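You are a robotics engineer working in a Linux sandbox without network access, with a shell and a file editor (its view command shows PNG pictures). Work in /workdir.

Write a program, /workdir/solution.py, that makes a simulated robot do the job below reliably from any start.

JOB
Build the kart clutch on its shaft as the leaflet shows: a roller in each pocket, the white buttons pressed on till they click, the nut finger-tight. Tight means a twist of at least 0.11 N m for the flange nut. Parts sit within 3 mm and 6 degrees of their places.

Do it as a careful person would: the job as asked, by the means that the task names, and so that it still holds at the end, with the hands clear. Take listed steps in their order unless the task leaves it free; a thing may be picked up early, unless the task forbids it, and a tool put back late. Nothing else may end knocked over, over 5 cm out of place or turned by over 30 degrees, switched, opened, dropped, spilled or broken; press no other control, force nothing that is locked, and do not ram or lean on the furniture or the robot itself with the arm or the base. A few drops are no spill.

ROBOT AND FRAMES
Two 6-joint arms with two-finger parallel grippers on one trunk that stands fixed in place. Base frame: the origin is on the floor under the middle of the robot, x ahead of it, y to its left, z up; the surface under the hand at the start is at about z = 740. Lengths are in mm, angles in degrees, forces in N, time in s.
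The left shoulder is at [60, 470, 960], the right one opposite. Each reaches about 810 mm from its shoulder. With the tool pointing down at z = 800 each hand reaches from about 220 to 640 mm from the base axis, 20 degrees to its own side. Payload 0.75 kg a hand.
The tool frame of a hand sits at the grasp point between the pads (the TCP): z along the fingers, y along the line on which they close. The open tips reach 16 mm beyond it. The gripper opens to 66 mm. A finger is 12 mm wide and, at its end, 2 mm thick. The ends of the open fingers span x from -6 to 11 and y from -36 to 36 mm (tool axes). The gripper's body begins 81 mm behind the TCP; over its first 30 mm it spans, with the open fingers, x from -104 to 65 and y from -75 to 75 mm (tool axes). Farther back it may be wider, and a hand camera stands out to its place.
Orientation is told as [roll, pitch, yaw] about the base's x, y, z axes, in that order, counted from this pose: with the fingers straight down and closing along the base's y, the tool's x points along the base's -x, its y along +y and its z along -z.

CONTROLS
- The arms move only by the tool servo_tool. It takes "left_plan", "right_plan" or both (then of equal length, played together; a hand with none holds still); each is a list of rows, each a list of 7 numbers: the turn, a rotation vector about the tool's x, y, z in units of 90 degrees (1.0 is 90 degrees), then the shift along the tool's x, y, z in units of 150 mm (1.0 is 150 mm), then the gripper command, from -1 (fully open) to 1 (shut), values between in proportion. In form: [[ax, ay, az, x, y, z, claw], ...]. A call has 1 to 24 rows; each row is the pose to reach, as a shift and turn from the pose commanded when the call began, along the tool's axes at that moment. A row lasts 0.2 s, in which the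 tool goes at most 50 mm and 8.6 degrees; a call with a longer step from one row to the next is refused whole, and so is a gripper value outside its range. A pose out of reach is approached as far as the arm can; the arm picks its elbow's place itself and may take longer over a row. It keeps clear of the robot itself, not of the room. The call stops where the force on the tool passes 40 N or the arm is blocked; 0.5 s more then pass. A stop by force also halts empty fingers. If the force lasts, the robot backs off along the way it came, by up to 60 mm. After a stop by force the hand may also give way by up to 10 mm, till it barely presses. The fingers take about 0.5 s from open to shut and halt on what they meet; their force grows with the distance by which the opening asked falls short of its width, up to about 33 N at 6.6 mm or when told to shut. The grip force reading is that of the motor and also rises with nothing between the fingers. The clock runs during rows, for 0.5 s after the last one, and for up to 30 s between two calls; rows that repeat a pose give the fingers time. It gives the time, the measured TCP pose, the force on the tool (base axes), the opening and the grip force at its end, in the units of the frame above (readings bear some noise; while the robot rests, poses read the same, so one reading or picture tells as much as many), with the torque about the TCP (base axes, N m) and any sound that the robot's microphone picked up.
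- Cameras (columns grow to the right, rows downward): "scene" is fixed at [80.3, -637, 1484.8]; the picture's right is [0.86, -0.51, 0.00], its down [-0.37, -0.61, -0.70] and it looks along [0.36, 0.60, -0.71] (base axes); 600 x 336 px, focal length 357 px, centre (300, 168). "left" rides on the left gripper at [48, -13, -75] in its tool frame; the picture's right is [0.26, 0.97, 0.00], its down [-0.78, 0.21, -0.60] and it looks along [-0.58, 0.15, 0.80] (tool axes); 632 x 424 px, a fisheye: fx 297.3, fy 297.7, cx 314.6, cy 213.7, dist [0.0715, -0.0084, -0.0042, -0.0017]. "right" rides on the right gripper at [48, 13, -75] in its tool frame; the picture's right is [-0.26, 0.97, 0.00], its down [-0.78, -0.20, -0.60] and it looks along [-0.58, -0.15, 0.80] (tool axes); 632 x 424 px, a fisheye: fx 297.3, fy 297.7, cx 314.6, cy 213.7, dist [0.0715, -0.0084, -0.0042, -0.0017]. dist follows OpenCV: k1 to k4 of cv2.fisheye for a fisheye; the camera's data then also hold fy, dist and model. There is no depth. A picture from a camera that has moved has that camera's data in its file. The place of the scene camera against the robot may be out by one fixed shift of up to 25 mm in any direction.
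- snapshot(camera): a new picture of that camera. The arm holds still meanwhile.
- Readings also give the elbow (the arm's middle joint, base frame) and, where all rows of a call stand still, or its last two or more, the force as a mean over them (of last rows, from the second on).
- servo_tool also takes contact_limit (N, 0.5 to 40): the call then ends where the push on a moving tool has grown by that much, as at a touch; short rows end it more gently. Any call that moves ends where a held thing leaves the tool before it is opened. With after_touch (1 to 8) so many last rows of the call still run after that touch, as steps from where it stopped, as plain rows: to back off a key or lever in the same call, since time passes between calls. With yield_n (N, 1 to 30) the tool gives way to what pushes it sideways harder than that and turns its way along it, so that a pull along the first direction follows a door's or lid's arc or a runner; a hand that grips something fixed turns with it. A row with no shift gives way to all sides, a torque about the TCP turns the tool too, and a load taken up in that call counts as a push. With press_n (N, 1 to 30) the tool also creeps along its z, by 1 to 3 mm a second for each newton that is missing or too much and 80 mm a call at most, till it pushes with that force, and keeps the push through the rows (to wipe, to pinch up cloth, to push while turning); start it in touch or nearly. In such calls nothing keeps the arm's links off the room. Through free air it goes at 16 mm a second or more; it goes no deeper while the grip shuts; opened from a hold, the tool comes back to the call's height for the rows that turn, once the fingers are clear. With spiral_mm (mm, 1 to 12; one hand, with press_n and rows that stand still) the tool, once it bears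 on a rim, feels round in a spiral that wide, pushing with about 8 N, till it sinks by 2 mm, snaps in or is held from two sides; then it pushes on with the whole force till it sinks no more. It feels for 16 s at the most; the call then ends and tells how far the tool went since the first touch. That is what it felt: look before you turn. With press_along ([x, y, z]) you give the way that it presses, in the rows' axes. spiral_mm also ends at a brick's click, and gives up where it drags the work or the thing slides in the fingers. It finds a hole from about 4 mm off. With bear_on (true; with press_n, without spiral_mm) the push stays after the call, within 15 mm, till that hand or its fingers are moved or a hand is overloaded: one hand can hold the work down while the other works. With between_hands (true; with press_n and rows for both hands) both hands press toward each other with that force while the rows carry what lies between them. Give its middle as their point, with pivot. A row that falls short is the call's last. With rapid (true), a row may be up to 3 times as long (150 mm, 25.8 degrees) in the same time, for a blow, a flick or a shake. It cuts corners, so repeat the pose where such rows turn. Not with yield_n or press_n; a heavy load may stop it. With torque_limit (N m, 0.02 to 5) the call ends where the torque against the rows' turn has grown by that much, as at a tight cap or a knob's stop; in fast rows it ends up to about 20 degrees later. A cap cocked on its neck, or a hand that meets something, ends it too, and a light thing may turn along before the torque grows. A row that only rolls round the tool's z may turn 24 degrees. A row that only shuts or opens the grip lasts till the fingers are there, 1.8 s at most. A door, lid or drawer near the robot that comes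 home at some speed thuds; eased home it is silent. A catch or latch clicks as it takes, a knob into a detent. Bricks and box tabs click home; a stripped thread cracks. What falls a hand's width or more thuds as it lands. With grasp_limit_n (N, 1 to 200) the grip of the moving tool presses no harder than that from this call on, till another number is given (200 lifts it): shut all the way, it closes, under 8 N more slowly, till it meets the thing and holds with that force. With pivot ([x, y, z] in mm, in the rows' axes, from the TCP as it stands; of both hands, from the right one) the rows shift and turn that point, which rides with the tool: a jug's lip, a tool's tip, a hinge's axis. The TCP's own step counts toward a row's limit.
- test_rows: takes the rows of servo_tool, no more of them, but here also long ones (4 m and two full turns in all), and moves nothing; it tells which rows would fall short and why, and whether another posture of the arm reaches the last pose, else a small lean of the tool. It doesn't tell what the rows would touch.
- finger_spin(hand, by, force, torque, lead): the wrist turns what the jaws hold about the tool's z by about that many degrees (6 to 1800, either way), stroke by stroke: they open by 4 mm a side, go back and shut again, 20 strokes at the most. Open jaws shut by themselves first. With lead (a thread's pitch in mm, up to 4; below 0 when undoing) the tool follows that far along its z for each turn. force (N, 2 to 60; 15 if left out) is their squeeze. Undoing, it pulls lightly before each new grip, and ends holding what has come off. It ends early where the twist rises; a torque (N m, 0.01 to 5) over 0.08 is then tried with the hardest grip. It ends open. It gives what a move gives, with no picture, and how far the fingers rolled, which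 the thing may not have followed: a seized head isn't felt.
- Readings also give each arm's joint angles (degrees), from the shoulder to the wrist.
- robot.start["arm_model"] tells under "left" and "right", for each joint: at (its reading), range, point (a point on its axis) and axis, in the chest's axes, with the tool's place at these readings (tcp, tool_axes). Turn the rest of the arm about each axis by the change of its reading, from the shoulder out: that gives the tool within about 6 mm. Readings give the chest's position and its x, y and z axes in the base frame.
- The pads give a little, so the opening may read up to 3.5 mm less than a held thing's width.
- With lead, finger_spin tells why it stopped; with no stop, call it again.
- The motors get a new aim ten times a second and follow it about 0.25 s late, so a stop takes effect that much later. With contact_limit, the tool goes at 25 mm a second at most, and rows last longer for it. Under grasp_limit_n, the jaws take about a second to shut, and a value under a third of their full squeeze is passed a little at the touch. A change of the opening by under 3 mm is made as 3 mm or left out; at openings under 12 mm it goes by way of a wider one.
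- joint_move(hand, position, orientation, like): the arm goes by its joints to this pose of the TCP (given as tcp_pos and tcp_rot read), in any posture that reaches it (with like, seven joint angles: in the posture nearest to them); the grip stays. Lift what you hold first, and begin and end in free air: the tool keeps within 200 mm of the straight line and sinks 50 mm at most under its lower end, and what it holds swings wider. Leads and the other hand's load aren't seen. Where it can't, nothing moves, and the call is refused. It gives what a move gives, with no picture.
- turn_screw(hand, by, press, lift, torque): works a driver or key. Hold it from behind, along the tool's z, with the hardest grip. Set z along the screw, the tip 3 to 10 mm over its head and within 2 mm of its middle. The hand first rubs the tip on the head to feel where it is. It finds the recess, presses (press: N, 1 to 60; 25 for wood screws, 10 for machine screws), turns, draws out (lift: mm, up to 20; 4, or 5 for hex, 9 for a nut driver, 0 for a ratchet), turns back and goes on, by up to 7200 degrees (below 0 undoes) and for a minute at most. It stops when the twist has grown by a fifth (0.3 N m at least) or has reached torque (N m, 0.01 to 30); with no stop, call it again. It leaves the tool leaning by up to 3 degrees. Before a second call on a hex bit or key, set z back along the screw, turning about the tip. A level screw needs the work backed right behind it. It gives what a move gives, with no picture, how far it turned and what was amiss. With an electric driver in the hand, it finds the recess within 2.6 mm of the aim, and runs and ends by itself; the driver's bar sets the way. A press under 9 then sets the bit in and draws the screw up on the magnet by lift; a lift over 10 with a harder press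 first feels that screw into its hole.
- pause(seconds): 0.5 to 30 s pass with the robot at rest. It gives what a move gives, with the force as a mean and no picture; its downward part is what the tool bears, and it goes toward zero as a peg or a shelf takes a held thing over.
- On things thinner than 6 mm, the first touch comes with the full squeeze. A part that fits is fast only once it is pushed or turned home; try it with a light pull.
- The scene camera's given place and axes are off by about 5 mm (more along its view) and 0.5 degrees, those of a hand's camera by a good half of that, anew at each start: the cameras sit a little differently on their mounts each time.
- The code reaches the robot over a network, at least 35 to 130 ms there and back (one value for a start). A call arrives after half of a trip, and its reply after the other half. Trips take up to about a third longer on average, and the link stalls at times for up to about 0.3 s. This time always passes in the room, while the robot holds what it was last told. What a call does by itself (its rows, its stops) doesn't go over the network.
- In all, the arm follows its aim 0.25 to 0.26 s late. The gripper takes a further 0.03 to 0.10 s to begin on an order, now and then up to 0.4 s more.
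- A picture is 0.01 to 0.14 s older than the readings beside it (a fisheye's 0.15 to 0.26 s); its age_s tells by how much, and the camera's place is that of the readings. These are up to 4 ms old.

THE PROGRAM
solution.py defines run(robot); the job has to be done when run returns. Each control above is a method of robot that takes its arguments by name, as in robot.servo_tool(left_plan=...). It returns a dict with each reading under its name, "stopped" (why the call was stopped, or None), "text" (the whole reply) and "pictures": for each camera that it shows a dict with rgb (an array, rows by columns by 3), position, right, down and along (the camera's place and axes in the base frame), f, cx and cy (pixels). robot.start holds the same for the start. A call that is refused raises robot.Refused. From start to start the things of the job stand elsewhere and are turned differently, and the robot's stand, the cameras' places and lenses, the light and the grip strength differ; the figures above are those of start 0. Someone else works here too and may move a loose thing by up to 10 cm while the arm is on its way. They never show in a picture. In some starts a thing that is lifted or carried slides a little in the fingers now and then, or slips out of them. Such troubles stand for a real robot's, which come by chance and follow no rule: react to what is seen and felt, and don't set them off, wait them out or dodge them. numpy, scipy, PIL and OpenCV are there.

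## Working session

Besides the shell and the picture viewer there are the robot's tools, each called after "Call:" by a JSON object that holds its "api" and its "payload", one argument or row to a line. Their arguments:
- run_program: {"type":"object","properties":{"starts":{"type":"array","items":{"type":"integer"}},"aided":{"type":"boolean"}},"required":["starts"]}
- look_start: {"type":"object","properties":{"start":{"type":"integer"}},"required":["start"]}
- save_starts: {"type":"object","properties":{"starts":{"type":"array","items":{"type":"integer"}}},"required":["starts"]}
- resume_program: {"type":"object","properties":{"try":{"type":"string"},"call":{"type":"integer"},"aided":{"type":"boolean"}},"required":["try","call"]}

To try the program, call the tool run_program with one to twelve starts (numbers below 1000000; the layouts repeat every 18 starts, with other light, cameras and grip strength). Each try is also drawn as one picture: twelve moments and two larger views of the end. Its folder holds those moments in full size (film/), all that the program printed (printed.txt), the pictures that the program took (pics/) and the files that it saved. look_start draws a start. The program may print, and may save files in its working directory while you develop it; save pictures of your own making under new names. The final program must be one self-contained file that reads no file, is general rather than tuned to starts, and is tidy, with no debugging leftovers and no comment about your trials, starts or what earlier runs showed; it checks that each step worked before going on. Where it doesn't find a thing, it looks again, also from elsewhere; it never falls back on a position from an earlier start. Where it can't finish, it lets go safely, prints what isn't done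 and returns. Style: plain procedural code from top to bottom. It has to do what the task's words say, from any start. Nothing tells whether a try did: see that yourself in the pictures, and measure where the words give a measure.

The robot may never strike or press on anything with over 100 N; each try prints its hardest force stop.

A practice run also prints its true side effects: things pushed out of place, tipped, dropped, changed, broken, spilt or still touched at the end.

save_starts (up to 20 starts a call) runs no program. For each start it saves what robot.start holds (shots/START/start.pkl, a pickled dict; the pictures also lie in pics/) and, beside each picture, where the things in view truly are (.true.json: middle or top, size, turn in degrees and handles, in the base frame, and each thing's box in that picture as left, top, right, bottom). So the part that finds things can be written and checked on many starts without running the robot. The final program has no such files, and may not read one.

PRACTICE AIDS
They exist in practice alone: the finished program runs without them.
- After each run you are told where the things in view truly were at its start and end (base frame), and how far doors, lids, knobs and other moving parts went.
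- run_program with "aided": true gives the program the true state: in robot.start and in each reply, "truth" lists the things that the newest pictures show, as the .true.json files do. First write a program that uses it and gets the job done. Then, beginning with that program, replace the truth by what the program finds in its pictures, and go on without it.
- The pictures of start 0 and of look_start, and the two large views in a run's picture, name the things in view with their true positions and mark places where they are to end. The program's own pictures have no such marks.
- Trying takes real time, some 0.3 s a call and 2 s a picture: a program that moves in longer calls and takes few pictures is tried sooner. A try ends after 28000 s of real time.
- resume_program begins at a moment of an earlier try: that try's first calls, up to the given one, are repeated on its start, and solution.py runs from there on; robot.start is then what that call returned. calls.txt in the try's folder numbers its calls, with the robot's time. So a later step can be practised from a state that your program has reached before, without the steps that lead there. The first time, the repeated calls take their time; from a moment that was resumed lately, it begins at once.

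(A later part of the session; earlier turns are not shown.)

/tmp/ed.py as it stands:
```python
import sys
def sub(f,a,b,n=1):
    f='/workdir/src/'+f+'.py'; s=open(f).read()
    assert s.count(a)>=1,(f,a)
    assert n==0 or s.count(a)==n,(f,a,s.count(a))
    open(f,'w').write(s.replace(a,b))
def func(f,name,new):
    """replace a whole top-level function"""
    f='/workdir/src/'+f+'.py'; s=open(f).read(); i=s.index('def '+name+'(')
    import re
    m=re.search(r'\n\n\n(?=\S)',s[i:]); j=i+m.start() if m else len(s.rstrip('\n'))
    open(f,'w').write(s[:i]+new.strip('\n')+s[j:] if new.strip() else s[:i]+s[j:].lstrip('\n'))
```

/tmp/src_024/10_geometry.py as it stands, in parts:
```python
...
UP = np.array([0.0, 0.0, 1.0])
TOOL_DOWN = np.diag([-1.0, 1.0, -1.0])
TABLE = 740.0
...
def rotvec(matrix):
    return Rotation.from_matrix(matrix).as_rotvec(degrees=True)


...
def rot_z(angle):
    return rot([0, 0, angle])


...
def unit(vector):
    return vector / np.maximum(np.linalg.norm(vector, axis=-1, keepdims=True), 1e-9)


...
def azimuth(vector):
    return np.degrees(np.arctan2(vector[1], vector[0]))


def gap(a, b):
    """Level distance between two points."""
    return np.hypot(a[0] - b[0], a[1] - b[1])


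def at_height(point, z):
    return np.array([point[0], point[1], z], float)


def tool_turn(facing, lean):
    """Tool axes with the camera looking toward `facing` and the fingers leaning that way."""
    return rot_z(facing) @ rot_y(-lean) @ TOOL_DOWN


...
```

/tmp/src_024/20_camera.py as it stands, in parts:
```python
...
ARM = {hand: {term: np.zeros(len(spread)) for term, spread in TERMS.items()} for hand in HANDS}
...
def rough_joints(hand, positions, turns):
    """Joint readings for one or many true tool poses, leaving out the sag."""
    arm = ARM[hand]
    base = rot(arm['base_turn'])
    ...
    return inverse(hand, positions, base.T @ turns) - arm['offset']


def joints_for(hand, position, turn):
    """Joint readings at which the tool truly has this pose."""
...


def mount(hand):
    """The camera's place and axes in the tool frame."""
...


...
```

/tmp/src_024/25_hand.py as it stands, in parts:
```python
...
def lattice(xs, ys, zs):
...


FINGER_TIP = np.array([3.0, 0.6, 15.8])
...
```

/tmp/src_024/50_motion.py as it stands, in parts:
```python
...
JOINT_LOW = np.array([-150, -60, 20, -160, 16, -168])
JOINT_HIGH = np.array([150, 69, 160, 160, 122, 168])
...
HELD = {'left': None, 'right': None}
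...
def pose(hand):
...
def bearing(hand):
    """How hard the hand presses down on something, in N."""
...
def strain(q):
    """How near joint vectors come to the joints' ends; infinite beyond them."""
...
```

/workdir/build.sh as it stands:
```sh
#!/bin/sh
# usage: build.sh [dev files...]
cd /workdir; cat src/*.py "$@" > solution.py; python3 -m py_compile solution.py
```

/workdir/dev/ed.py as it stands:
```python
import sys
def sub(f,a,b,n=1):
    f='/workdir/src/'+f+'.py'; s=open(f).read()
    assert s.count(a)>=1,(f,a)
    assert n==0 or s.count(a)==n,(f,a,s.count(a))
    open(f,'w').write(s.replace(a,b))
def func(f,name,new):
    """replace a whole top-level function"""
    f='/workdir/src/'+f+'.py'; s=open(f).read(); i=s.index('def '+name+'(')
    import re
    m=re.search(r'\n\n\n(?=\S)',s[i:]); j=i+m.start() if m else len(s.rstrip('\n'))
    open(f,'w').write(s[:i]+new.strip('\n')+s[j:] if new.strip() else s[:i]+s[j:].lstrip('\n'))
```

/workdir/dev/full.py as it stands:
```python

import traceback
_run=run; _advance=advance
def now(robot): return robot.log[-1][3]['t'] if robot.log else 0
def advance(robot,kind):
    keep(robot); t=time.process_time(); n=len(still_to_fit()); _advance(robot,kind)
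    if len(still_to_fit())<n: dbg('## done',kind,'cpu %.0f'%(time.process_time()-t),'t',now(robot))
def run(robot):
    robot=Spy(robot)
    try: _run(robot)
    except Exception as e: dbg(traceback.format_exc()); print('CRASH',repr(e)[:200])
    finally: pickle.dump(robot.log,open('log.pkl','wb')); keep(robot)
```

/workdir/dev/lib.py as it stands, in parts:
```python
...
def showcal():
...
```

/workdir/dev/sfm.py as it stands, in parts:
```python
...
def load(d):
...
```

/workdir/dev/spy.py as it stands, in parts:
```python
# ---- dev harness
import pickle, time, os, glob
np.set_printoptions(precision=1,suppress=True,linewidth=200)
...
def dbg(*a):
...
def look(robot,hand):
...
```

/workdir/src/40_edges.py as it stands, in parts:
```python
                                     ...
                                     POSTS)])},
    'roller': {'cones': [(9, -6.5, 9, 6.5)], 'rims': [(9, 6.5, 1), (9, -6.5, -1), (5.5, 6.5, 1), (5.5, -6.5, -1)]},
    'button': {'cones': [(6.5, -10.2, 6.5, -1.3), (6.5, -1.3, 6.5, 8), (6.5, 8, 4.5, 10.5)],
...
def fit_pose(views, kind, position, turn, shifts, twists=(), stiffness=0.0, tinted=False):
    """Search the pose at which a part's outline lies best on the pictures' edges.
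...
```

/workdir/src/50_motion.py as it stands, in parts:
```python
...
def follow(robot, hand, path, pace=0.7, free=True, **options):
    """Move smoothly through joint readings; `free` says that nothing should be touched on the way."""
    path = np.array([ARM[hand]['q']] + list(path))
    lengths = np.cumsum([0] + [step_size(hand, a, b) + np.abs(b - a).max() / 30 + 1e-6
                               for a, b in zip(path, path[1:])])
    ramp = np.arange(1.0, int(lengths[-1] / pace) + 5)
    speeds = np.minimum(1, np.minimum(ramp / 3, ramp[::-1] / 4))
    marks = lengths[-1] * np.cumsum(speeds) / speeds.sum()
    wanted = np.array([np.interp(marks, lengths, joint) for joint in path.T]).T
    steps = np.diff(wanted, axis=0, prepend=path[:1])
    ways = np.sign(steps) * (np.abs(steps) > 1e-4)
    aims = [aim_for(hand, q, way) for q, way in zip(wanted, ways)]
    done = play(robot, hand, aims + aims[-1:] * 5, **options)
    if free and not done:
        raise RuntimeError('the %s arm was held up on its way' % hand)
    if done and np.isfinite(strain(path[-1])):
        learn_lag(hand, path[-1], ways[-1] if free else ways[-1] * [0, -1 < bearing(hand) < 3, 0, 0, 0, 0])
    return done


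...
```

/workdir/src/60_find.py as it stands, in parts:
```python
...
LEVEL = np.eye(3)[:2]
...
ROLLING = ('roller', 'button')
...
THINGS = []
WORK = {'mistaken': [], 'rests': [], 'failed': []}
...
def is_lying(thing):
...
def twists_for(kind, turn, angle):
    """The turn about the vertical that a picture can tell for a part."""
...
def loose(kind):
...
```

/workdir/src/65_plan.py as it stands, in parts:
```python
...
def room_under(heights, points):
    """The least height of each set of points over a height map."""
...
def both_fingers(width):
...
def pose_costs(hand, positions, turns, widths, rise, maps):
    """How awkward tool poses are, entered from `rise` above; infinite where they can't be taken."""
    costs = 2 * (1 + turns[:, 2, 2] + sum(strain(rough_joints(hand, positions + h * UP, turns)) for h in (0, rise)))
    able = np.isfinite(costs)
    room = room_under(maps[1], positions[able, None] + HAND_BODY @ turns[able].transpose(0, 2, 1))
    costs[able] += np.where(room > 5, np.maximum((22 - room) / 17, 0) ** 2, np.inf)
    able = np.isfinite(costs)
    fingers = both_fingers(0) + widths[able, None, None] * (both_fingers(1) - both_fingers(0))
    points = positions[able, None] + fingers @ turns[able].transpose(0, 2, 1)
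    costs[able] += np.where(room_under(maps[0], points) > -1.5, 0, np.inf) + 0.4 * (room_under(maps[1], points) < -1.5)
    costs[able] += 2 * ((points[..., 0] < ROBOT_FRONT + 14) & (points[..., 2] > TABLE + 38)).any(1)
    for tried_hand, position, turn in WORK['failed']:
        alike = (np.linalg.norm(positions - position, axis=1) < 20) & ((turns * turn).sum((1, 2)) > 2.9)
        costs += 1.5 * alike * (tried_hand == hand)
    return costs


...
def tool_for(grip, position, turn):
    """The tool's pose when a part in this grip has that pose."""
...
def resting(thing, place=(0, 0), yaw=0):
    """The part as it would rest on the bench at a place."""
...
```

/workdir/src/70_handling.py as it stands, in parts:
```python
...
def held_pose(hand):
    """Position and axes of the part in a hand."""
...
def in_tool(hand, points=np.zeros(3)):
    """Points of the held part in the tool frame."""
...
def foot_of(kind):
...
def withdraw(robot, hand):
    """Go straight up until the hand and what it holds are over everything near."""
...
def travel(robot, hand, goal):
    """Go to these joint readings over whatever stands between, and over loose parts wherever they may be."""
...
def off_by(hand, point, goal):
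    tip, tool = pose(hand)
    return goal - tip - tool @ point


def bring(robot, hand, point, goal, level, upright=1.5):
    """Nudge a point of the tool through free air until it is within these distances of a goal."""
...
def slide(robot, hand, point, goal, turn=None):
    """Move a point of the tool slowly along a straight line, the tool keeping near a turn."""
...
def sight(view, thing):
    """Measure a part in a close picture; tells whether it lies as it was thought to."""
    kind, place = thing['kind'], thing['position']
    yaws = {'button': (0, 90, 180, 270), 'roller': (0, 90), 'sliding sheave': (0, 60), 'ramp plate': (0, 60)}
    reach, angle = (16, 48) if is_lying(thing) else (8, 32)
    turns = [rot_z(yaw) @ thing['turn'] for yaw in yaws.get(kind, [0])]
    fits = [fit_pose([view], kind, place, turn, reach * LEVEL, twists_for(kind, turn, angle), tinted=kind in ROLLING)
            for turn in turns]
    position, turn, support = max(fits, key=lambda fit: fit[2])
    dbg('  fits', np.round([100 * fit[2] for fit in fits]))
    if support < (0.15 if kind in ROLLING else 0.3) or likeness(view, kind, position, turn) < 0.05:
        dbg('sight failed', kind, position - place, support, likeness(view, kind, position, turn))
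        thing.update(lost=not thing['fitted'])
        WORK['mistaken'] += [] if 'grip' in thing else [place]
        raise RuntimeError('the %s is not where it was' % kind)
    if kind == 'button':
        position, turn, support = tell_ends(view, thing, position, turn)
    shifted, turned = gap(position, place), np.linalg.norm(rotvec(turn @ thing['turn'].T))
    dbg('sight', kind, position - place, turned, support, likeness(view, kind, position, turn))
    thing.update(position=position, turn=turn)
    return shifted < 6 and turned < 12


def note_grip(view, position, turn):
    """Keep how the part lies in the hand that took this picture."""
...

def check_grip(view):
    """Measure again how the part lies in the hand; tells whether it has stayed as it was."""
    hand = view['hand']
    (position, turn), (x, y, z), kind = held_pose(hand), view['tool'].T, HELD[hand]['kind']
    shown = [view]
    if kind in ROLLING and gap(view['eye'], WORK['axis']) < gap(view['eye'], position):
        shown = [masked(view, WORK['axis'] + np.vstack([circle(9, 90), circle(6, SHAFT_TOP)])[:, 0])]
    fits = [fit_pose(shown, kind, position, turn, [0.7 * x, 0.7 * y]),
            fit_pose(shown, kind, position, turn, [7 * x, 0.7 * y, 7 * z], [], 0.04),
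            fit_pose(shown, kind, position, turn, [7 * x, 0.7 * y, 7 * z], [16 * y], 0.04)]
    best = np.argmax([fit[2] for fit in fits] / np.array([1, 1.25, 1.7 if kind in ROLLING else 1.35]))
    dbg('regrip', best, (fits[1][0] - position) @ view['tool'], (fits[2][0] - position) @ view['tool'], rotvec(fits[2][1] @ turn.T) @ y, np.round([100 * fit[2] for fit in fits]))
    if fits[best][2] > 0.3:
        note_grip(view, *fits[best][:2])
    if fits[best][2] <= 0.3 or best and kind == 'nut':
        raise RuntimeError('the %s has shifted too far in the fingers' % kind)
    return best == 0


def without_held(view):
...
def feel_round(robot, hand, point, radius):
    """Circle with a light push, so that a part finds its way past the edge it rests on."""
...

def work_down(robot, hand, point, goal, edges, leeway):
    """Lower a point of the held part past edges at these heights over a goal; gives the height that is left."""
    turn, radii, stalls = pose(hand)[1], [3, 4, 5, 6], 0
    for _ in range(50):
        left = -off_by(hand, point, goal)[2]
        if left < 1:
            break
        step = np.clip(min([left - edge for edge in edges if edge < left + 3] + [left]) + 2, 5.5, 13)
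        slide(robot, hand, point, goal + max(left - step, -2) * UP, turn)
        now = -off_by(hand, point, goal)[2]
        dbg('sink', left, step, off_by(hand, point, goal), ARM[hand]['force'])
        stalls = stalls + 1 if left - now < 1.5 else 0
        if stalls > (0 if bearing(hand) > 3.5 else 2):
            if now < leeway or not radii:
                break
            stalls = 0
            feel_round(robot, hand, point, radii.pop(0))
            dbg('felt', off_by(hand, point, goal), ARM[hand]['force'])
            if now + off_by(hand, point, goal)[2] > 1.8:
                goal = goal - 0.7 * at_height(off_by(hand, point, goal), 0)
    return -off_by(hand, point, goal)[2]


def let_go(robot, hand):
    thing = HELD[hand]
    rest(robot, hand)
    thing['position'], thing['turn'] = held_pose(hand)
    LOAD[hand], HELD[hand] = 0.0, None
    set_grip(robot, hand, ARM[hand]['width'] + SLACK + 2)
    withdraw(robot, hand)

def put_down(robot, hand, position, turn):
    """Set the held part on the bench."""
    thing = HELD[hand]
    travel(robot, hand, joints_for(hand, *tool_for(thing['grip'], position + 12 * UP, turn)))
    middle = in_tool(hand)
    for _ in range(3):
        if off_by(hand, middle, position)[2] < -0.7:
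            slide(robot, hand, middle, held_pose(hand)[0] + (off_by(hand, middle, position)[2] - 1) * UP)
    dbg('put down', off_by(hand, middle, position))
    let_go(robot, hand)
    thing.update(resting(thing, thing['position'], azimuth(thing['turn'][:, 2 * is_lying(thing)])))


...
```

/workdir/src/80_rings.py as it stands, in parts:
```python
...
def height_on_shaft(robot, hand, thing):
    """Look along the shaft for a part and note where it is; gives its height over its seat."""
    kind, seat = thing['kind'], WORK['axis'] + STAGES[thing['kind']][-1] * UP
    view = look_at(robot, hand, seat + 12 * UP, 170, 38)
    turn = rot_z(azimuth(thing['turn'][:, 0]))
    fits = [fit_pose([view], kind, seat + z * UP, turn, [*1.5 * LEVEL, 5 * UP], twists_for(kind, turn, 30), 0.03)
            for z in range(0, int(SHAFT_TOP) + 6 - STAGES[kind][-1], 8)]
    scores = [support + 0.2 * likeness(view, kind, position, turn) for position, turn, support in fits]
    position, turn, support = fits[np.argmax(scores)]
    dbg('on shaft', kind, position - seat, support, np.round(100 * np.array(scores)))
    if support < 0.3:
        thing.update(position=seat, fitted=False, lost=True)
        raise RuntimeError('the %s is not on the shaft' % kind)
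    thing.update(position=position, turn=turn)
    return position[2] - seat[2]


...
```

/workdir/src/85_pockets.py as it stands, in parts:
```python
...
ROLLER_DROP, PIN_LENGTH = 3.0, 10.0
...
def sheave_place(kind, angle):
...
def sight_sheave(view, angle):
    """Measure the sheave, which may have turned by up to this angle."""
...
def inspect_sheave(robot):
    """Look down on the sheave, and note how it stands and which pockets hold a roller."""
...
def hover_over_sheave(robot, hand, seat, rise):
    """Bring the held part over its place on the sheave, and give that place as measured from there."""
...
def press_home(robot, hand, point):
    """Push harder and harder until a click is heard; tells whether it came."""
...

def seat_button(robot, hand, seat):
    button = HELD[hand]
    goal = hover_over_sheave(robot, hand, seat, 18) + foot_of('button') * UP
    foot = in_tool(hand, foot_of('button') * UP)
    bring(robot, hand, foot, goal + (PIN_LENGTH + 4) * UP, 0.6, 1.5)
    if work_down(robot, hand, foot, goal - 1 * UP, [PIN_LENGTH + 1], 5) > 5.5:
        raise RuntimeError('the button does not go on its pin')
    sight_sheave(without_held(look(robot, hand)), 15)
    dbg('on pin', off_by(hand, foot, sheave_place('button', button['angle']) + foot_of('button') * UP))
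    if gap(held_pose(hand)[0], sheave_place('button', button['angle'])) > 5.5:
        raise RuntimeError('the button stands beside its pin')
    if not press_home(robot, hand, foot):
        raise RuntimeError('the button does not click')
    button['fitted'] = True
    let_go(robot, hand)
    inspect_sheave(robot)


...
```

View /tmp/a.png

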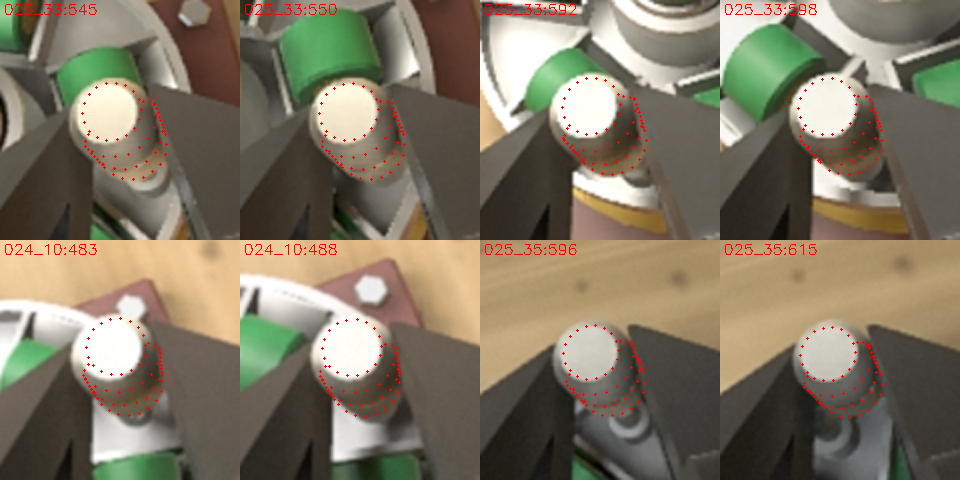

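```bash
cd /workdir; cat > /tmp/e.py <<'E'
exec(open('/workdir/dev/ed.py').read())
sub('40_edges',"""'roller': {'cones': [(9, -6.5, 9, 6.5)], 'rims': [(9, 6.5, 1), (9, -6.5, -1), (5.5, 6.5, 1), (5.5, -6.5, -1)]},""",
"""'roller': {'cones': [(8.8, -6, 8.8, 6)], 'rims': [(8.8, 6, 1), (8.8, -6, -1), (5.5, 6, 1), (5.5, -6, -1)]},""")
func('70_handling','check_grip','''
def check_grip(view):
    """Measure again how the part lies in the hand; tells whether it has stayed as it was."""
    hand = view['hand']
    (position, turn), (x, y, z), kind = held_pose(hand), view['tool'].T, HELD[hand]['kind']
    doubt = [2 * x, y, 3.5 * z] if kind in ROLLING else [0.7 * x, 0.7 * y]
    fits = [fit_pose([view], kind, position, turn, shifts, twists, 0.03, kind == 'roller')
            for shifts, twists in ((doubt, []), ([7 * x, y, 7 * z], []), ([7 * x, y, 7 * z], [16 * y]))]
    best = np.argmax([fit[2] for fit in fits] / np.array([1, 1.25, 1.6 if kind in ROLLING else 1.35]))
    dbg('regrip', best, (fits[0][0] - position) @ view['tool'], (fits[best][0] - position) @ view['tool'], rotvec(fits[2][1] @ turn.T) @ y, np.round([100 * fit[2] for fit in fits]))
    found = fits[best][2] > (0.15 if kind == 'roller' else 0.3)
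    if found:
        note_grip(view, *fits[best][:2])
    if not found or best and kind in ('nut', 'button'):
        raise RuntimeError('the %s has shifted too far in the fingers' % kind)
    return best == 0
''')
sub('65_plan',"""    for tried_hand, position, turn in WORK['failed']:""",
"""    sight_line = np.linspace(FINGER_TIP, mount(hand)[0], 9)[2:6] @ turns[able].transpose(0, 2, 1)
    costs[able] += 1.5 * (room_under(maps[1], positions[able, None] + sight_line) < 13 - rise)
    for tried_hand, position, turn in WORK['failed']:""")
sub('50_motion',"""    if done and np.isfinite(strain(path[-1])):""","""    if done and np.isfinite(strain(path[-1])) and bearing(hand) < 8:""")
sub('70_handling',"""        tip, tool = pose(hand)
        if np.linalg.norm(error) > 4:""","""        if k and bearing(hand) > 10:
            raise RuntimeError('the %s hand bears on something' % hand)
        tip, tool = pose(hand)
        if np.linalg.norm(error) > 4:""")
func('70_handling','work_down','''
def work_down(robot, hand, point, goal, edges, leeway):
    """Lower a point of the held part past edges at these heights over a goal; gives the height that is left."""
    turn, radii, stalls, lifts = pose(hand)[1], [3, 4, 5, 6], 0, 0
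    for _ in range(60):
        left = -off_by(hand, point, goal)[2]
        if left < 1:
            break
        step = np.clip(min([left - edge for edge in edges if edge < left + 3] + [left]) + 2, 5.5, 13)
        slide(robot, hand, point, goal + max(left - step, -2) * UP, turn)
        error = off_by(hand, point, goal)
        dbg('sink', left, step, error, ARM[hand]['force'])
        stalls = stalls + 1 if left + error[2] < 1.5 else 0
        if stalls <= (0 if bearing(hand) > 3.5 else 2) and bearing(hand) < 14:
            continue
        if -error[2] < leeway or not radii:
            break
        stalls = 0
        if lifts < 3 and gap(error, (0, 0)) > 1.6 and any(abs(error[2] + edge) < 2.5 for edge in edges):
            lifts += 1
            slide(robot, hand, point, goal + (6 - error[2]) * UP, turn)
            bring(robot, hand, point, goal + (4 - error[2]) * UP, 0.8, 2)
            continue
        feel_round(robot, hand, point, radii.pop(0))
        dbg('felt', off_by(hand, point, goal), ARM[hand]['force'])
        if off_by(hand, point, goal)[2] - error[2] > 1.8:
            goal = goal - 0.7 * at_height(off_by(hand, point, goal), 0)
    return -off_by(hand, point, goal)[2]
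''')
func('70_handling','put_down','''
def put_down(robot, hand, position, turn):
    """Set the held part on the bench."""
    thing = HELD[hand]
    travel(robot, hand, joints_for(hand, *tool_for(thing['grip'], position + 18 * UP, turn)))
    work_down(robot, hand, in_tool(hand), position - 0.5 * UP, [], 25)
    dbg('put down', off_by(hand, in_tool(hand), position))
    let_go(robot, hand)
    thing.update(resting(thing, thing['position'], azimuth(thing['turn'][:, 2 * is_lying(thing)])))
''')
func('85_pockets','seat_button','''
def on_pin(robot, hand, seat):
    """Lower the held button onto its pin; tells whether it went on."""
    goal = hover_over_sheave(robot, hand, seat, 18) + foot_of('button') * UP
    foot = in_tool(hand, foot_of('button') * UP)
    bring(robot, hand, foot, goal + (PIN_LENGTH + 4) * UP, 0.6, 1.5)
    left = work_down(robot, hand, foot, goal - 1 * UP, [PIN_LENGTH + 1], 5)
    sight_sheave(without_held(look(robot, hand)), 15)
    dbg('on pin', left, off_by(hand, foot, sheave_place('button', HELD[hand]['angle']) + foot_of('button') * UP))
    return left < 5.5 and gap(held_pose(hand)[0], sheave_place('button', HELD[hand]['angle'])) < 5.5


def seat_button(robot, hand, seat):
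    button = HELD[hand]
    if not on_pin(robot, hand, seat):
        withdraw(robot, hand)
        if not on_pin(robot, hand, seat):
            raise RuntimeError('the button does not go on its pin')
    if not press_home(robot, hand, in_tool(hand, foot_of('button') * UP)):
        raise RuntimeError('the button does not click')
    button['fitted'] = True
    let_go(robot, hand)
    inspect_sheave(robot)
''')
sub('80_rings',"""    dbg('on shaft', kind,""","""    if position[2] > seat[2] + 4:
        position, _, support = fit_pose([view], kind, position, turn, [*3 * LEVEL, 5 * UP], 22 * LEVEL, 0.02)
    dbg('on shaft', kind,""")
sub('70_handling',"""    fits = [fit_pose([view], kind, place, turn, reach * LEVEL, twists_for(kind, turn, angle), tinted=kind in ROLLING)
            for turn in turns]
    position, turn, support = max(fits, key=lambda fit: fit[2])
""","""    fits = [fit_pose([view], kind, place, turn, reach * LEVEL, twists_for(kind, turn, angle), tinted=kind in ROLLING)
            for turn in turns]
    position, turn, support = max(fits, key=lambda fit: fit[2])
    if support < 0.35 and gap(place, WORK['axis']) < 6:
        position, _, support = fit_pose([view], kind, place, turn, [*4 * LEVEL, 3 * UP], 22 * LEVEL, 0.02)
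""")
E
python3 /tmp/e.py; ls runs/025_start37/film | head -20
```

```text
00_0s.png
01_56s.png
02_105s.png
03_179s.png
04_292s.png
05_459s.png
06_711s.png
07_922s.png
08_1139s.png
09_1336s.png
10_1652s.png
11_1939s.png
```

```bash
cd /workdir; python3 - <<'E'
import cv2,numpy as np,glob
ims=[cv2.imread(f) for f in sorted(glob.glob('runs/025_start37/film/*'))[5:11]]
print(ims[0].shape)
cv2.imwrite('/tmp/a.png',np.vstack([np.hstack(ims[i:i+2]) for i in (0,2,4)]))
E
ls shots/11/pics; python3 -c "
import json
for t in json.load(open('/workdir/shots/11/pics/000_scene.true.json')) if isinstance(json.load(open('/workdir/shots/11/pics/000_scene.true.json')),list) else json.load(open('/workdir/shots/11/pics/000_scene.true.json')).get('things',[]): print({k:v for k,v in t.items() if k!='box'})
" | cut -c1-170
```

```text
(400, 640, 3)
000_left.json
000_left.png
000_left.true.json
000_right.json
000_right.png
000_right.true.json
000_scene.json
000_scene.png
000_scene.true.json
{'name': 'shaft spacer', 'centre': [355.0, -49.0, 745.0], 'size': [32.0, 32.0, 10.0], 'yaw': 38.0, 'tilt': 0, 'foot_top_z': [740.0, 750.0]}
{'name': 'fixed sheave', 'centre': [521.0, 141.0, 769.0], 'size': [104.0, 104.0, 58.0], 'yaw': -2.0, 'tilt': 0, 'foot_top_z': [740.0, 798.0]}
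{'name': 'idler bushing', 'centre': [629.0, 226.0, 747.0], 'size': [34.0, 34.0, 14.0], 'yaw': 103.0, 'tilt': 0, 'foot_top_z': [740.0, 754.0]}
{'name': 'sliding sheave', 'centre': [603.0, 336.0, 756.0], 'size': [104.0, 104.0, 32.0], 'yaw': -26.0, 'tilt': 0, 'foot_top_z': [740.0, 772.0]}
{'name': 'roller weight', 'centre': [602.0, -214.0, 757.0], 'size': [18.0, 18.0, 13.0], 'yaw': -30.0, 'tilt': 90, 'foot_top_z': [747.0, 766.0]}
{'name': 'roller weight', 'centre': [581.0, -250.0, 757.0], 'size': [18.0, 18.0, 13.0], 'yaw': -30.0, 'tilt': 90, 'foot_top_z': [747.0, 766.0]}
{'name': 'roller weight', 'centre': [560.0, -286.0, 757.0], 'size': [18.0, 18.0, 13.0], 'yaw': -30.0, 'tilt': 90, 'foot_top_z': [747.0, 766.0]}
{'name': 'roller weight', 'centre': [645.0, -239.0, 757.0], 'size': [18.0, 18.0, 13.0], 'yaw': -30.0, 'tilt': 90, 'foot_top_z': [747.0, 766.0]}
{'name': 'roller weight', 'centre': [624.0, -275.0, 757.0], 'size': [18.0, 18.0, 13.0], 'yaw': -30.0, 'tilt': 90, 'foot_top_z': [747.0, 766.0]}
{'name': 'roller weight', 'centre': [603.0, -312.0, 757.0], 'size': [18.0, 18.0, 13.0], 'yaw': -30.0, 'tilt': 90, 'foot_top_z': [747.0, 766.0]}
{'name': 'ramp plate', 'centre': [613.0, -464.0, 748.0], 'size': [100.0, 99.0, 16.0], 'yaw': 17.0, 'tilt': 0, 'foot_top_z': [740.0, 756.0]}
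{'name': 'thick washer', 'centre': [483.0, -334.0, 742.0], 'size': [32.0, 32.0, 5.0], 'yaw': -84.0, 'tilt': 0, 'foot_top_z': [740.0, 745.0]}
{'name': 'slide button', 'centre': [330.0, -235.0, 746.0], 'size': [13.0, 13.0, 21.0], 'yaw': -130.0, 'tilt': 90, 'foot_top_z': [740.0, 753.0]}
{'name': 'slide button', 'centre': [363.0, -126.0, 746.0], 'size': [13.0, 13.0, 21.0], 'yaw': -142.0, 'tilt': 90, 'foot_top_z': [740.0, 753.0]}
{'name': 'slide button', 'centre': [621.0, -40.0, 746.0], 'size': [13.0, 13.0, 21.0], 'yaw': 63.0, 'tilt': 90, 'foot_top_z': [740.0, 753.0]}
{'name': 'flange nut', 'centre': [423.0, 34.0, 747.0], 'size': [25.0, 25.0, 14.0], 'yaw': 68.0, 'tilt': 0, 'foot_top_z': [740.0, 754.0]}
```

View /tmp/a.png

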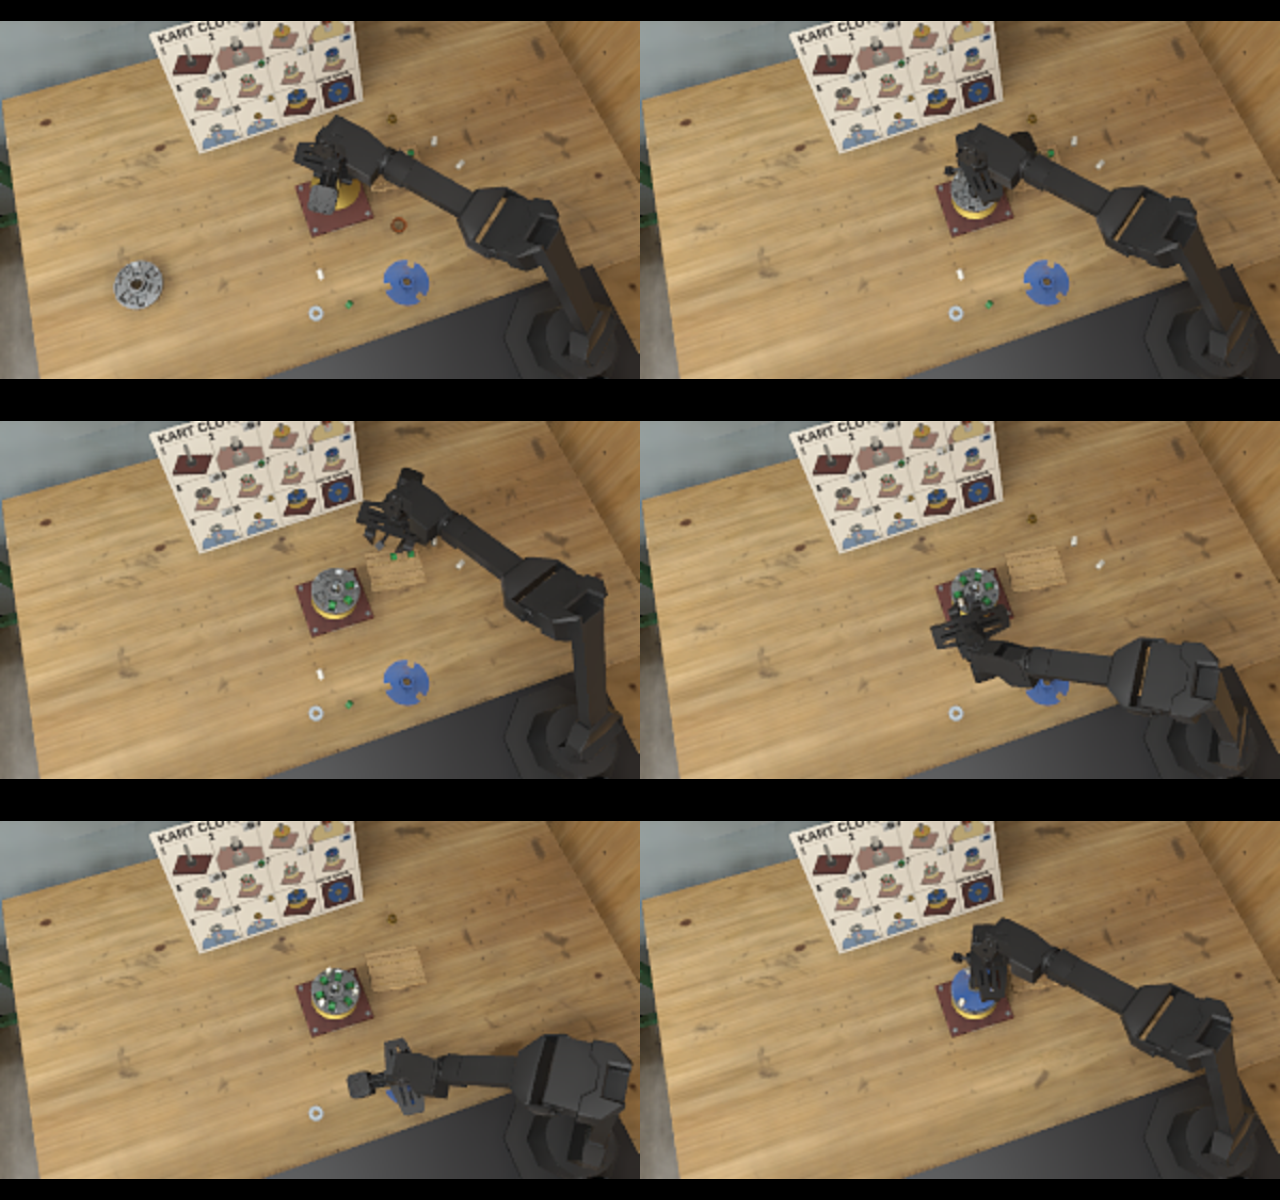

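```bash
cd /workdir; cat dev/tplan.py | head -40; python3 - <<'E'
exec(open('/workdir/dev/lib.py').read())
import json
from scipy.spatial import cKDTree
r=pickle.load(open('/workdir/shots/11/start.pkl','rb'))
print(r['arm_model']['right'] if 'arm_model' in r else r.keys())
E
```

```text
exec(open('/workdir/dev/lib.py').read()); exec(open('/workdir/src/90_run.py').read())
def dbg(*a): pass
def lean_of(R): return '%d'%(np.degrees(np.arcsin(np.clip(-R[2,0],-1,1))))
def lean(R): return int(round(np.degrees(np.arctan2(R[2,0]*1,-R[2,2]))))
out=[]
def carry_out(robot,t,p):
    k=t['kind']; o='%s:%s%.1f%s'%(k[:3],p['hand'][0].upper(),p['cost'],'' if p['direct'] else '>')
    if p['cost']>2.2 or not p['direct']: out.append(o)
    if not np.isfinite(p['cost']): out.append('at %s yaw %d'%((t['position']-WORK['axis'])[:2].round(),azimuth(t['turn'][:,2]))); p['direct']=True; p['goal']=seats_for(k)[0]
    t['position'],t['turn']=p['goal']; t['fitted']=p['direct']
    if p['direct'] and k in SHEAVE_PLACES: t['angle']=min(SHEAVE_PLACES[k][2],key=lambda a:gap(sheave_place(k,a),t['position']))
def take(robot,hand,hub,grip): return False
def inspect_sheave(robot):
    import inspect; a=inspect.stack()[1].frame.f_locals['angle']; out.append('turn%d'%a); move_sheave(sheave()['position'],rot_z(a)@sheave()['turn'])
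if __name__=='__main__':
  for d in (sys.argv[1:] or SURV):
    ARM.update(pickle.load(open(d+'/arm.pkl','rb'))); W,T=pickle.load(open(d+'/world.pkl','rb')); WORK.update(W); THINGS[:]=T; map_ground(); t0=time.time(); out.clear()
    for _ in range(50):
        if not still_to_fit() or not loose(still_to_fit()[0]): break
        advance(None,still_to_fit()[0])
    print(d[-7:],'%.0fs'%(time.time()-t0),*out,still_to_fit(),flush=True)
{'at': [50.11, 7.49, 0.0, 72.64, 0.01, 101.06, 49.84], 'range': [[-175.0, 175.0], [-104.0, 70.0], [0.0, 0.0], [2.0, 178.0], [-175.0, 175.0], [-105.0, 126.0], [-175.0, 175.0]], 'point': [[60.0, -470.0, -48.0], [60.0, -470.0, 0.0], [60.0, -470.0, 0.0], [122.9, -394.7, 289.7], [249.3, -243.5, 324.0], [312.5, -167.9, 341.1], [311.1, -169.6, 236.4]], 'axis': [[0.0, 0.0, 1.0], [-0.7673, 0.6413, 0.0], [0.0, 0.0, 0.0], [-0.7673, 0.6413, 0.0], [0.6318, 0.7559, 0.1715], [-0.7673, 0.6412, 0.0002], [-0.0134, -0.0157, -0.9998]], 'slides': [False, False, False, False, False, False, False], 'tcp': [309.9, -171.1, 141.4], 'tool_axes': [[-0.9999, -0.004, 0.0127], [-0.0042, 0.9999, -0.0156], [-0.0126, -0.0157, -0.9998]]}
```

```bash
cd /workdir; cat > /tmp/t.py <<'E'
exec(open('/workdir/dev/lib.py').read())
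d='runs/013_start11'
ARM.update(pickle.load(open(d+'/arm.pkl','rb'))); W,T=pickle.load(open(d+'/world.pkl','rb')); WORK.update(W); THINGS[:]=T
b=min(loose('button'),key=lambda t:gap(t['position'],WORK['axis'])); A=WORK['axis']; print(A,b['position'],azimuth(b['turn'][:,2]))
showcal()
ax=b['turn'][:,2]; ax=ax*np.sign(ax[1]); B=b['position']
def sd_world(P):
    # distance to table, jig box, shaft, collar
    t=P[...,2]-TABLE
    q=np.abs(P-A-[0,0,8])-[64,74,8]; j=np.linalg.norm(np.maximum(q,0),axis=-1)+np.minimum(q.max(-1),0)
    r=np.hypot(P[...,0]-A[0],P[...,1]-A[1])
    def cyl(R,H): 
        a,c=r-R,t-H; return np.hypot(np.maximum(a,0),np.maximum(c,0))+np.minimum(np.maximum(a,c),0)
    return t,j,np.minimum(np.minimum(cyl(8.5,112),cyl(6,126)),cyl(22,30))
body=np.vstack([lattice(np.linspace(-22,22,5),np.linspace(-75,75,16),(-76,-89,-102)),lattice((42,52,63),(-22,-11,0,11,22),(-72,-82,-92)),lattice(np.linspace(-108,-38,8),(-24,-12,0,12,24),(-100,-118,-135)),lattice((-28,0,28),(-26,0,26),np.arange(-110,-200,-12))])
res=[]
for a in range(0,120,5):
  for lean in range(24,54,3):
    Rs=np.array([tool_turn(a,lean)@rot_z(r) for r in range(-180,180,6)])
    for sh in (-8,-4,0,4,8):
      for up in (0,2,4):
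        # tip centre near the button's axis
        pos=B+sh*ax+(up-3)*UP-Rs@(FINGER_TIP+[0,0,0])
        q=rough_joints('right',pos,Rs); ok=((q>JOINT_LOW)&(q<JOINT_HIGH)).all(1)
        for R,p,qq,roll in zip(Rs[ok],pos[ok],q[ok],np.arange(-180,180,6)[ok]):
            t,j,s=sd_world(p+body@R.T); cb=min(t.min(),j.min(),s.min())
            if cb<0: continue
            skew=np.degrees(np.arcsin(abs(R[:,1]@ax))); w=13*np.cos(np.radians(skew))+12*np.sin(np.radians(skew))
            t,j,s=sd_world(p+both_fingers(w+4)@R.T)
            res.append((a,lean,roll,sh,up,cb,t.min(),j.min(),skew,np.degrees(np.arcsin(R[2,1])),qq[2],qq[1],qq[4]))
res=np.array(res); np.set_printoptions(precision=0)
print(len(res)); print('az lean roll shift up | body table jig skew tilt q2 q1 q4')
g=res[(res[:,6]>-1)&(res[:,8]<35)]
print(g[np.argsort(-np.minimum(g[:,5]-3,g[:,7]*2))][:25])
print(res[np.argsort(-res[:,5])][:8])
E
python3 /tmp/t.py
```

```text
[547.41 -60.12 740.  ] [623.42 -39.94 746.5 ] 66.652312353241
left {'offset': [-0.78, 0.05, -0.78, 2.63, -0.63, 0.55], 'sag': [0.0, 0.01, 0.06, 0.01, -0.08, 0.0], 'base_shift': [-0.12, -1.82, 0.09], 'base_turn': [0.03, 0.21, -0.13], 'mount_shift': [-5.41, 1.11, 7.02], 'mount_turn': [-0.19, 0.07, 0.01]}
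right {'offset': [0.46, -0.28, 0.3, -2.02, -0.62, -2.16], 'sag': [0.0, 0.02, -0.04, -0.03, -0.02, 0.0], 'base_shift': [0.12, 1.82, -0.35], 'base_turn': [-0.15, -0.06, 0.07], 'mount_shift': [2.88, 3.92, -1.37], 'mount_turn': [0.13, 0.17, -0.05]}
1641
az lean roll shift up | body table jig skew tilt q2 q1 q4
[[  70.   51.   12.   -8.    4.    1.    2.   -6.    4.    9.   48.   68.   38.]
 [  70.   48. -168.   -8.    4.    1.    2.   -6.    5.   -9.   48.   68.   39.]
 [  70.   48.    0.   -8.    0.    5.   -0.   -6.    3.    0.   45.   69.   39.]
 [  65.   48.    0.   -8.    0.    1.   -0.   -6.    2.    0.   50.   67.   33.]
 [  65.   45. -180.   -8.    0.    2.   -0.   -7.    2.   -0.   49.   67.   35.]
 [  60.   36.  156.   -8.    4.    2.    2.   -7.   13.   14.   41.   68.   42.]
 [  65.   45.  -24.    0.    4.    5.    1.   -7.   15.  -17.   44.   68.   37.]
 [  65.   45.  -24.   -4.    4.    5.    1.   -7.   15.  -17.   46.   67.   36.]
 [  65.   45.  -24.   -8.    4.    5.    1.   -7.   15.  -17.   48.   67.   36.]
 [  60.   39.  144.    0.    4.    3.    0.   -7.   21.   22.   41.   69.   39.]
 [  70.   45.  -24.   -8.    4.    9.    1.   -7.   20.  -17.   43.   69.   42.]
 [  60.   48.  -18.   -4.    4.    3.    1.   -7.    5.  -13.   53.   65.   28.]
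 [  60.   45.  -24.   -4.    4.    3.    1.   -7.   10.  -17.   50.   65.   31.]
 [  70.   45.  162.   -8.    4.    9.    2.   -7.   16.   13.   44.   69.   41.]
 [  60.   39.  162.   -8.    4.    1.    2.   -7.    7.   11.   46.   66.   37.]
 [  65.   45.  174.   -4.    4.    1.    3.   -7.    3.    4.   47.   67.   36.]
 [  65.   45.  174.   -8.    4.    5.    3.   -7.    3.    4.   49.   66.   35.]
 [  65.   48.   -6.   -8.    4.    5.    3.   -7.    2.   -4.   51.   66.   34.]
 [  65.   48.   -6.   -4.    4.    1.    3.   -7.    2.   -4.   49.   67.   34.]
 [  65.   48.  -18.    4.    4.    1.    1.   -7.   10.  -13.   45.   69.   35.]
 [  65.   48.  -18.    0.    4.    4.    1.   -7.   10.  -13.   47.   68.   34.]
 [  65.   48.  -18.   -8.    4.   11.    1.   -7.   10.  -13.   51.   66.   33.]
 [  65.   48.  -18.   -4.    4.    7.    1.   -7.   10.  -13.   49.   67.   34.]
 [  70.   45.  174.   -8.    4.   10.    3.   -7.    8.    4.   44.   69.   41.]
 [  65.   42.  -18.   -4.    2.    1.   -0.   -7.   12.  -12.   41.   69.   40.]]
[[  65.   42. -102.   -8.    4.   17.   -2.   -7.   47.  -41.   46.   67.   38.]
 [  65.   42. -102.   -8.    2.   16.   -4.   -8.   47.  -41.   46.   67.   38.]
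 [  70.   45.  -96.   -8.    4.   15.   -2.   -7.   44.  -45.   44.   68.   41.]
 [  65.   42. -102.   -8.    0.   14.   -6.   -7.   47.  -41.   46.   67.   38.]
 [  70.   45.  -96.   -8.    2.   14.   -4.   -7.   44.  -45.   44.   69.   41.]
 [  65.   39. -108.   -8.    4.   14.   -1.   -7.   48.  -37.   42.   68.   42.]
 [  65.   39. -108.   -8.    2.   14.   -3.   -7.   48.  -37.   42.   68.   42.]
 [  65.   39. -108.   -8.    0.   14.   -5.   -8.   48.  -37.   41.   69.   41.]]
```

```bash
cd /workdir; cat > /tmp/t.py <<'E'
exec(open('/workdir/dev/lib.py').read())
d='runs/013_start11'
ARM.update(pickle.load(open(d+'/arm.pkl','rb'))); W,T=pickle.load(open(d+'/world.pkl','rb')); WORK.update(W); THINGS[:]=T
b=min(loose('button'),key=lambda t:gap(t['position'],WORK['axis'])); A=WORK['axis']
ax=b['turn'][:,2]; ax=ax*np.sign(ax[1]); B=b['position']
def sd_world(P):
    t=P[...,2]-TABLE
    q=np.abs(P-A-[0,0,-84])-[64,74,100]; j=np.linalg.norm(np.maximum(q,0),axis=-1)+np.minimum(q.max(-1),0)
    r=np.hypot(P[...,0]-A[0],P[...,1]-A[1])
    def cyl(R,H): 
        a,c=r-R,t-H; return np.hypot(np.maximum(a,0),np.maximum(c,0))+np.minimum(np.maximum(a,c),0)
    return t,j,np.minimum(np.minimum(cyl(8.5,112),cyl(6,126)),cyl(22,30))
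body=np.vstack([lattice(np.linspace(-22,22,4),np.linspace(-75,75,13),(-76,-102)),lattice((42,63),(-22,0,22),(-72,-92)),lattice(np.linspace(-108,-38,6),(-24,0,24),(-100,-135)),lattice((-28,0,28),(-26,0,26),np.arange(-110,-200,-15))])
def fingers(w):
    return np.array([[x, FINGER_TIP[1] + side * (w / 2 + y), FINGER_TIP[2] - depth] for side in (-1,1)
                     for depth in (0,2,4,6,9,12,15,18,22,26,30,36,42,56)
                     for x in np.linspace(-2 - 0.39 * min(depth, 58), 8 + 0.3 * min(depth, 62), 3)
                     for y in (0.14 * depth, 2 + 0.44 * min(depth, 60))])
pad=np.array([[x,0.6,15.8-dd] for dd in (0,2,4,7) for x in np.linspace(-2-0.39*dd,8+0.3*dd,5)])
def ev(X,w):
    R=Rotation.from_euler('ZY',np.c_[X[:,0],-X[:,1]],degrees=True).as_matrix()@TOOL_DOWN@Rotation.from_euler('z',X[:,2],degrees=True).as_matrix()
    y=R[:,:,1]; n=unit(np.cross(y,ax)); n*=np.sign(n[:,2:]); 
    pos=B+X[:,3:4]*ax+X[:,4:5]*n-R@FINGER_TIP
    q=rough_joints('right',pos,R); jm=np.minimum(q-JOINT_LOW,JOINT_HIGH-q).min(1)
    t,j,s=sd_world(pos[:,None]+body@R.transpose(0,2,1)); cb=np.minimum(np.minimum(t,j),s).min(1)
    t,j,s=sd_world(pos[:,None]+fingers(w)@R.transpose(0,2,1)); ct,cj=t.min(1),j.min(1)
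    P=pos[:,None]+pad@R.transpose(0,2,1)-B; h=(P*n[:,None]).sum(2); a=np.abs(P@ax)
    depth=(h+np.maximum(a-8,0)*3).min(1)   # lowest pad point over the axis
    skew=np.degrees(np.arcsin(np.abs(y@ax)))
    return np.c_[jm,cb,ct,cj,depth,skew,np.degrees(np.arcsin(y[:,2]))]
rng=np.random.default_rng(0); np.set_printoptions(precision=1)
print('az lean roll shift up | joint body table jig depth skew tilt')
for w,dmax in ((16,0),(16,2),(13,3.5),(8,5)):
  for r0 in (0,180):
    X=rng.uniform([45,28,r0-70,-10,-4],[85,52,r0+70,14,12],(6000,5))
    for it in range(14):
        E=ev(X,w); sc=np.min([E[:,0]*3,E[:,1]-5,E[:,2]*2,E[:,3],(dmax-E[:,4])*3+2,(20-E[:,5])],0)
        o=np.argsort(-sc)[:30]; bx,be=X[o[0]],E[o[0]]; X=np.vstack([X[o],X[o].mean(0)+rng.normal(size=(600,30))@(X[o]-X[o].mean(0))*0.25])
    print(w,dmax,bx,be)
E
python3 /tmp/t.py
```

```text
az lean roll shift up | joint body table jig depth skew tilt
16 0 [70.6 55.2 37.4 -4.6  5.1] [-0.1  4.7  2.6 -0.4  0.8 17.  29.9]
16 0 [ 71.8  49.1 187.4  -0.7   5.5] [-1.   2.1  7.2 -3.2  1.7  0.3 -5.6]
16 2 [70.1 54.9 35.5 -5.3  6.7] [ 0.4  5.2  4.2  0.   2.4 16.5 28.3]
16 2 [ 72.7  49.4 189.8  -3.2   7.2] [-0.7  2.8  8.6 -2.3  3.4  0.4 -7.4]
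13 3.5 [71.8 56.6 18.9 -4.8  8.5] [-0.1  4.6  8.4 -0.4  4.3  5.4 15.7]
13 3.5 [ 71.2  49.9 183.3   0.5   8.4] [-0.4  3.8 10.7 -1.3  4.6  2.4 -2.5]
8 5 [71.5 54.6  8.9 -2.9  9.6] [ 0.1  5.4 11.3  0.3  5.6  0.4  7.3]
8 5 [ 71.4  49.2 184.6  -2.5   9.4] [ 0.2  5.2 11.8 -0.   5.7  1.7 -3.5]
```

```bash
cd /workdir
sed -i 's/^import pickle, time, os, glob/import pickle, time, os, glob\ncv2.setNumThreads(1)/' dev/spy.py; ./build.sh dev/spy.py dev/full.py; python3 -c "import ast;ast.parse(open('solution.py').read())"; python3 dev/tplan.py 2>&1 | cut -c1-200
```

```text
_start0 9s but:R4.6> but:R3.5> but:R3.7> nut:R3.1> []
_start1 14s rol:R1.5> was:R3.7> but:R4.1> fix:L2.1> sli:L1.9> but:R3.5> []
_start2 10s rol:R1.5> was:R1.9> but:R5.3> but:R3.5> but:R3.6> []
_start3 12s but:R4.9> fix:L2.0> sli:L2.8 but:R2.7 but:R3.5> nut:L3.4> []
start22 10s but:R3.5> but:R3.5> nut:R3.9> []
_start5 11s nut:R1.6> sli:L1.9> but:R3.5> []
_start6 9s rol:R2.4 rol:R1.9> rol:R2.1> but:R3.0 but:L3.5> nut:R2.8> []
_start7 8s idl:R3.1> but:R4.2> but:R3.9> []
_start8 8s rol:R1.5> but:R3.5> but:R4.6> nut:R2.5 []
_start9 9s but:R3.7> but:R4.3> fix:L2.8 sli:L2.7 but:R3.6> []
start10 10s was:R1.9> nut:R4.3> fix:R2.4 idl:L2.0> sli:L2.5 []
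start11 14s fix:L2.3 idl:L2.5 rol:R2.6> turn-60 but:Linf at [76. 20.] yaw 66 but:R3.5> but:R3.5> nut:R4.4 []
start12 12s rol:R2.3> rol:R2.0> rol:R2.0> rol:R2.2> but:R2.5 but:R3.5> but:R7.3> nut:L3.2 []
start13 8s nut:L1.8> rol:R1.9> rol:R2.1> but:L3.6> ram:R3.0 []
```

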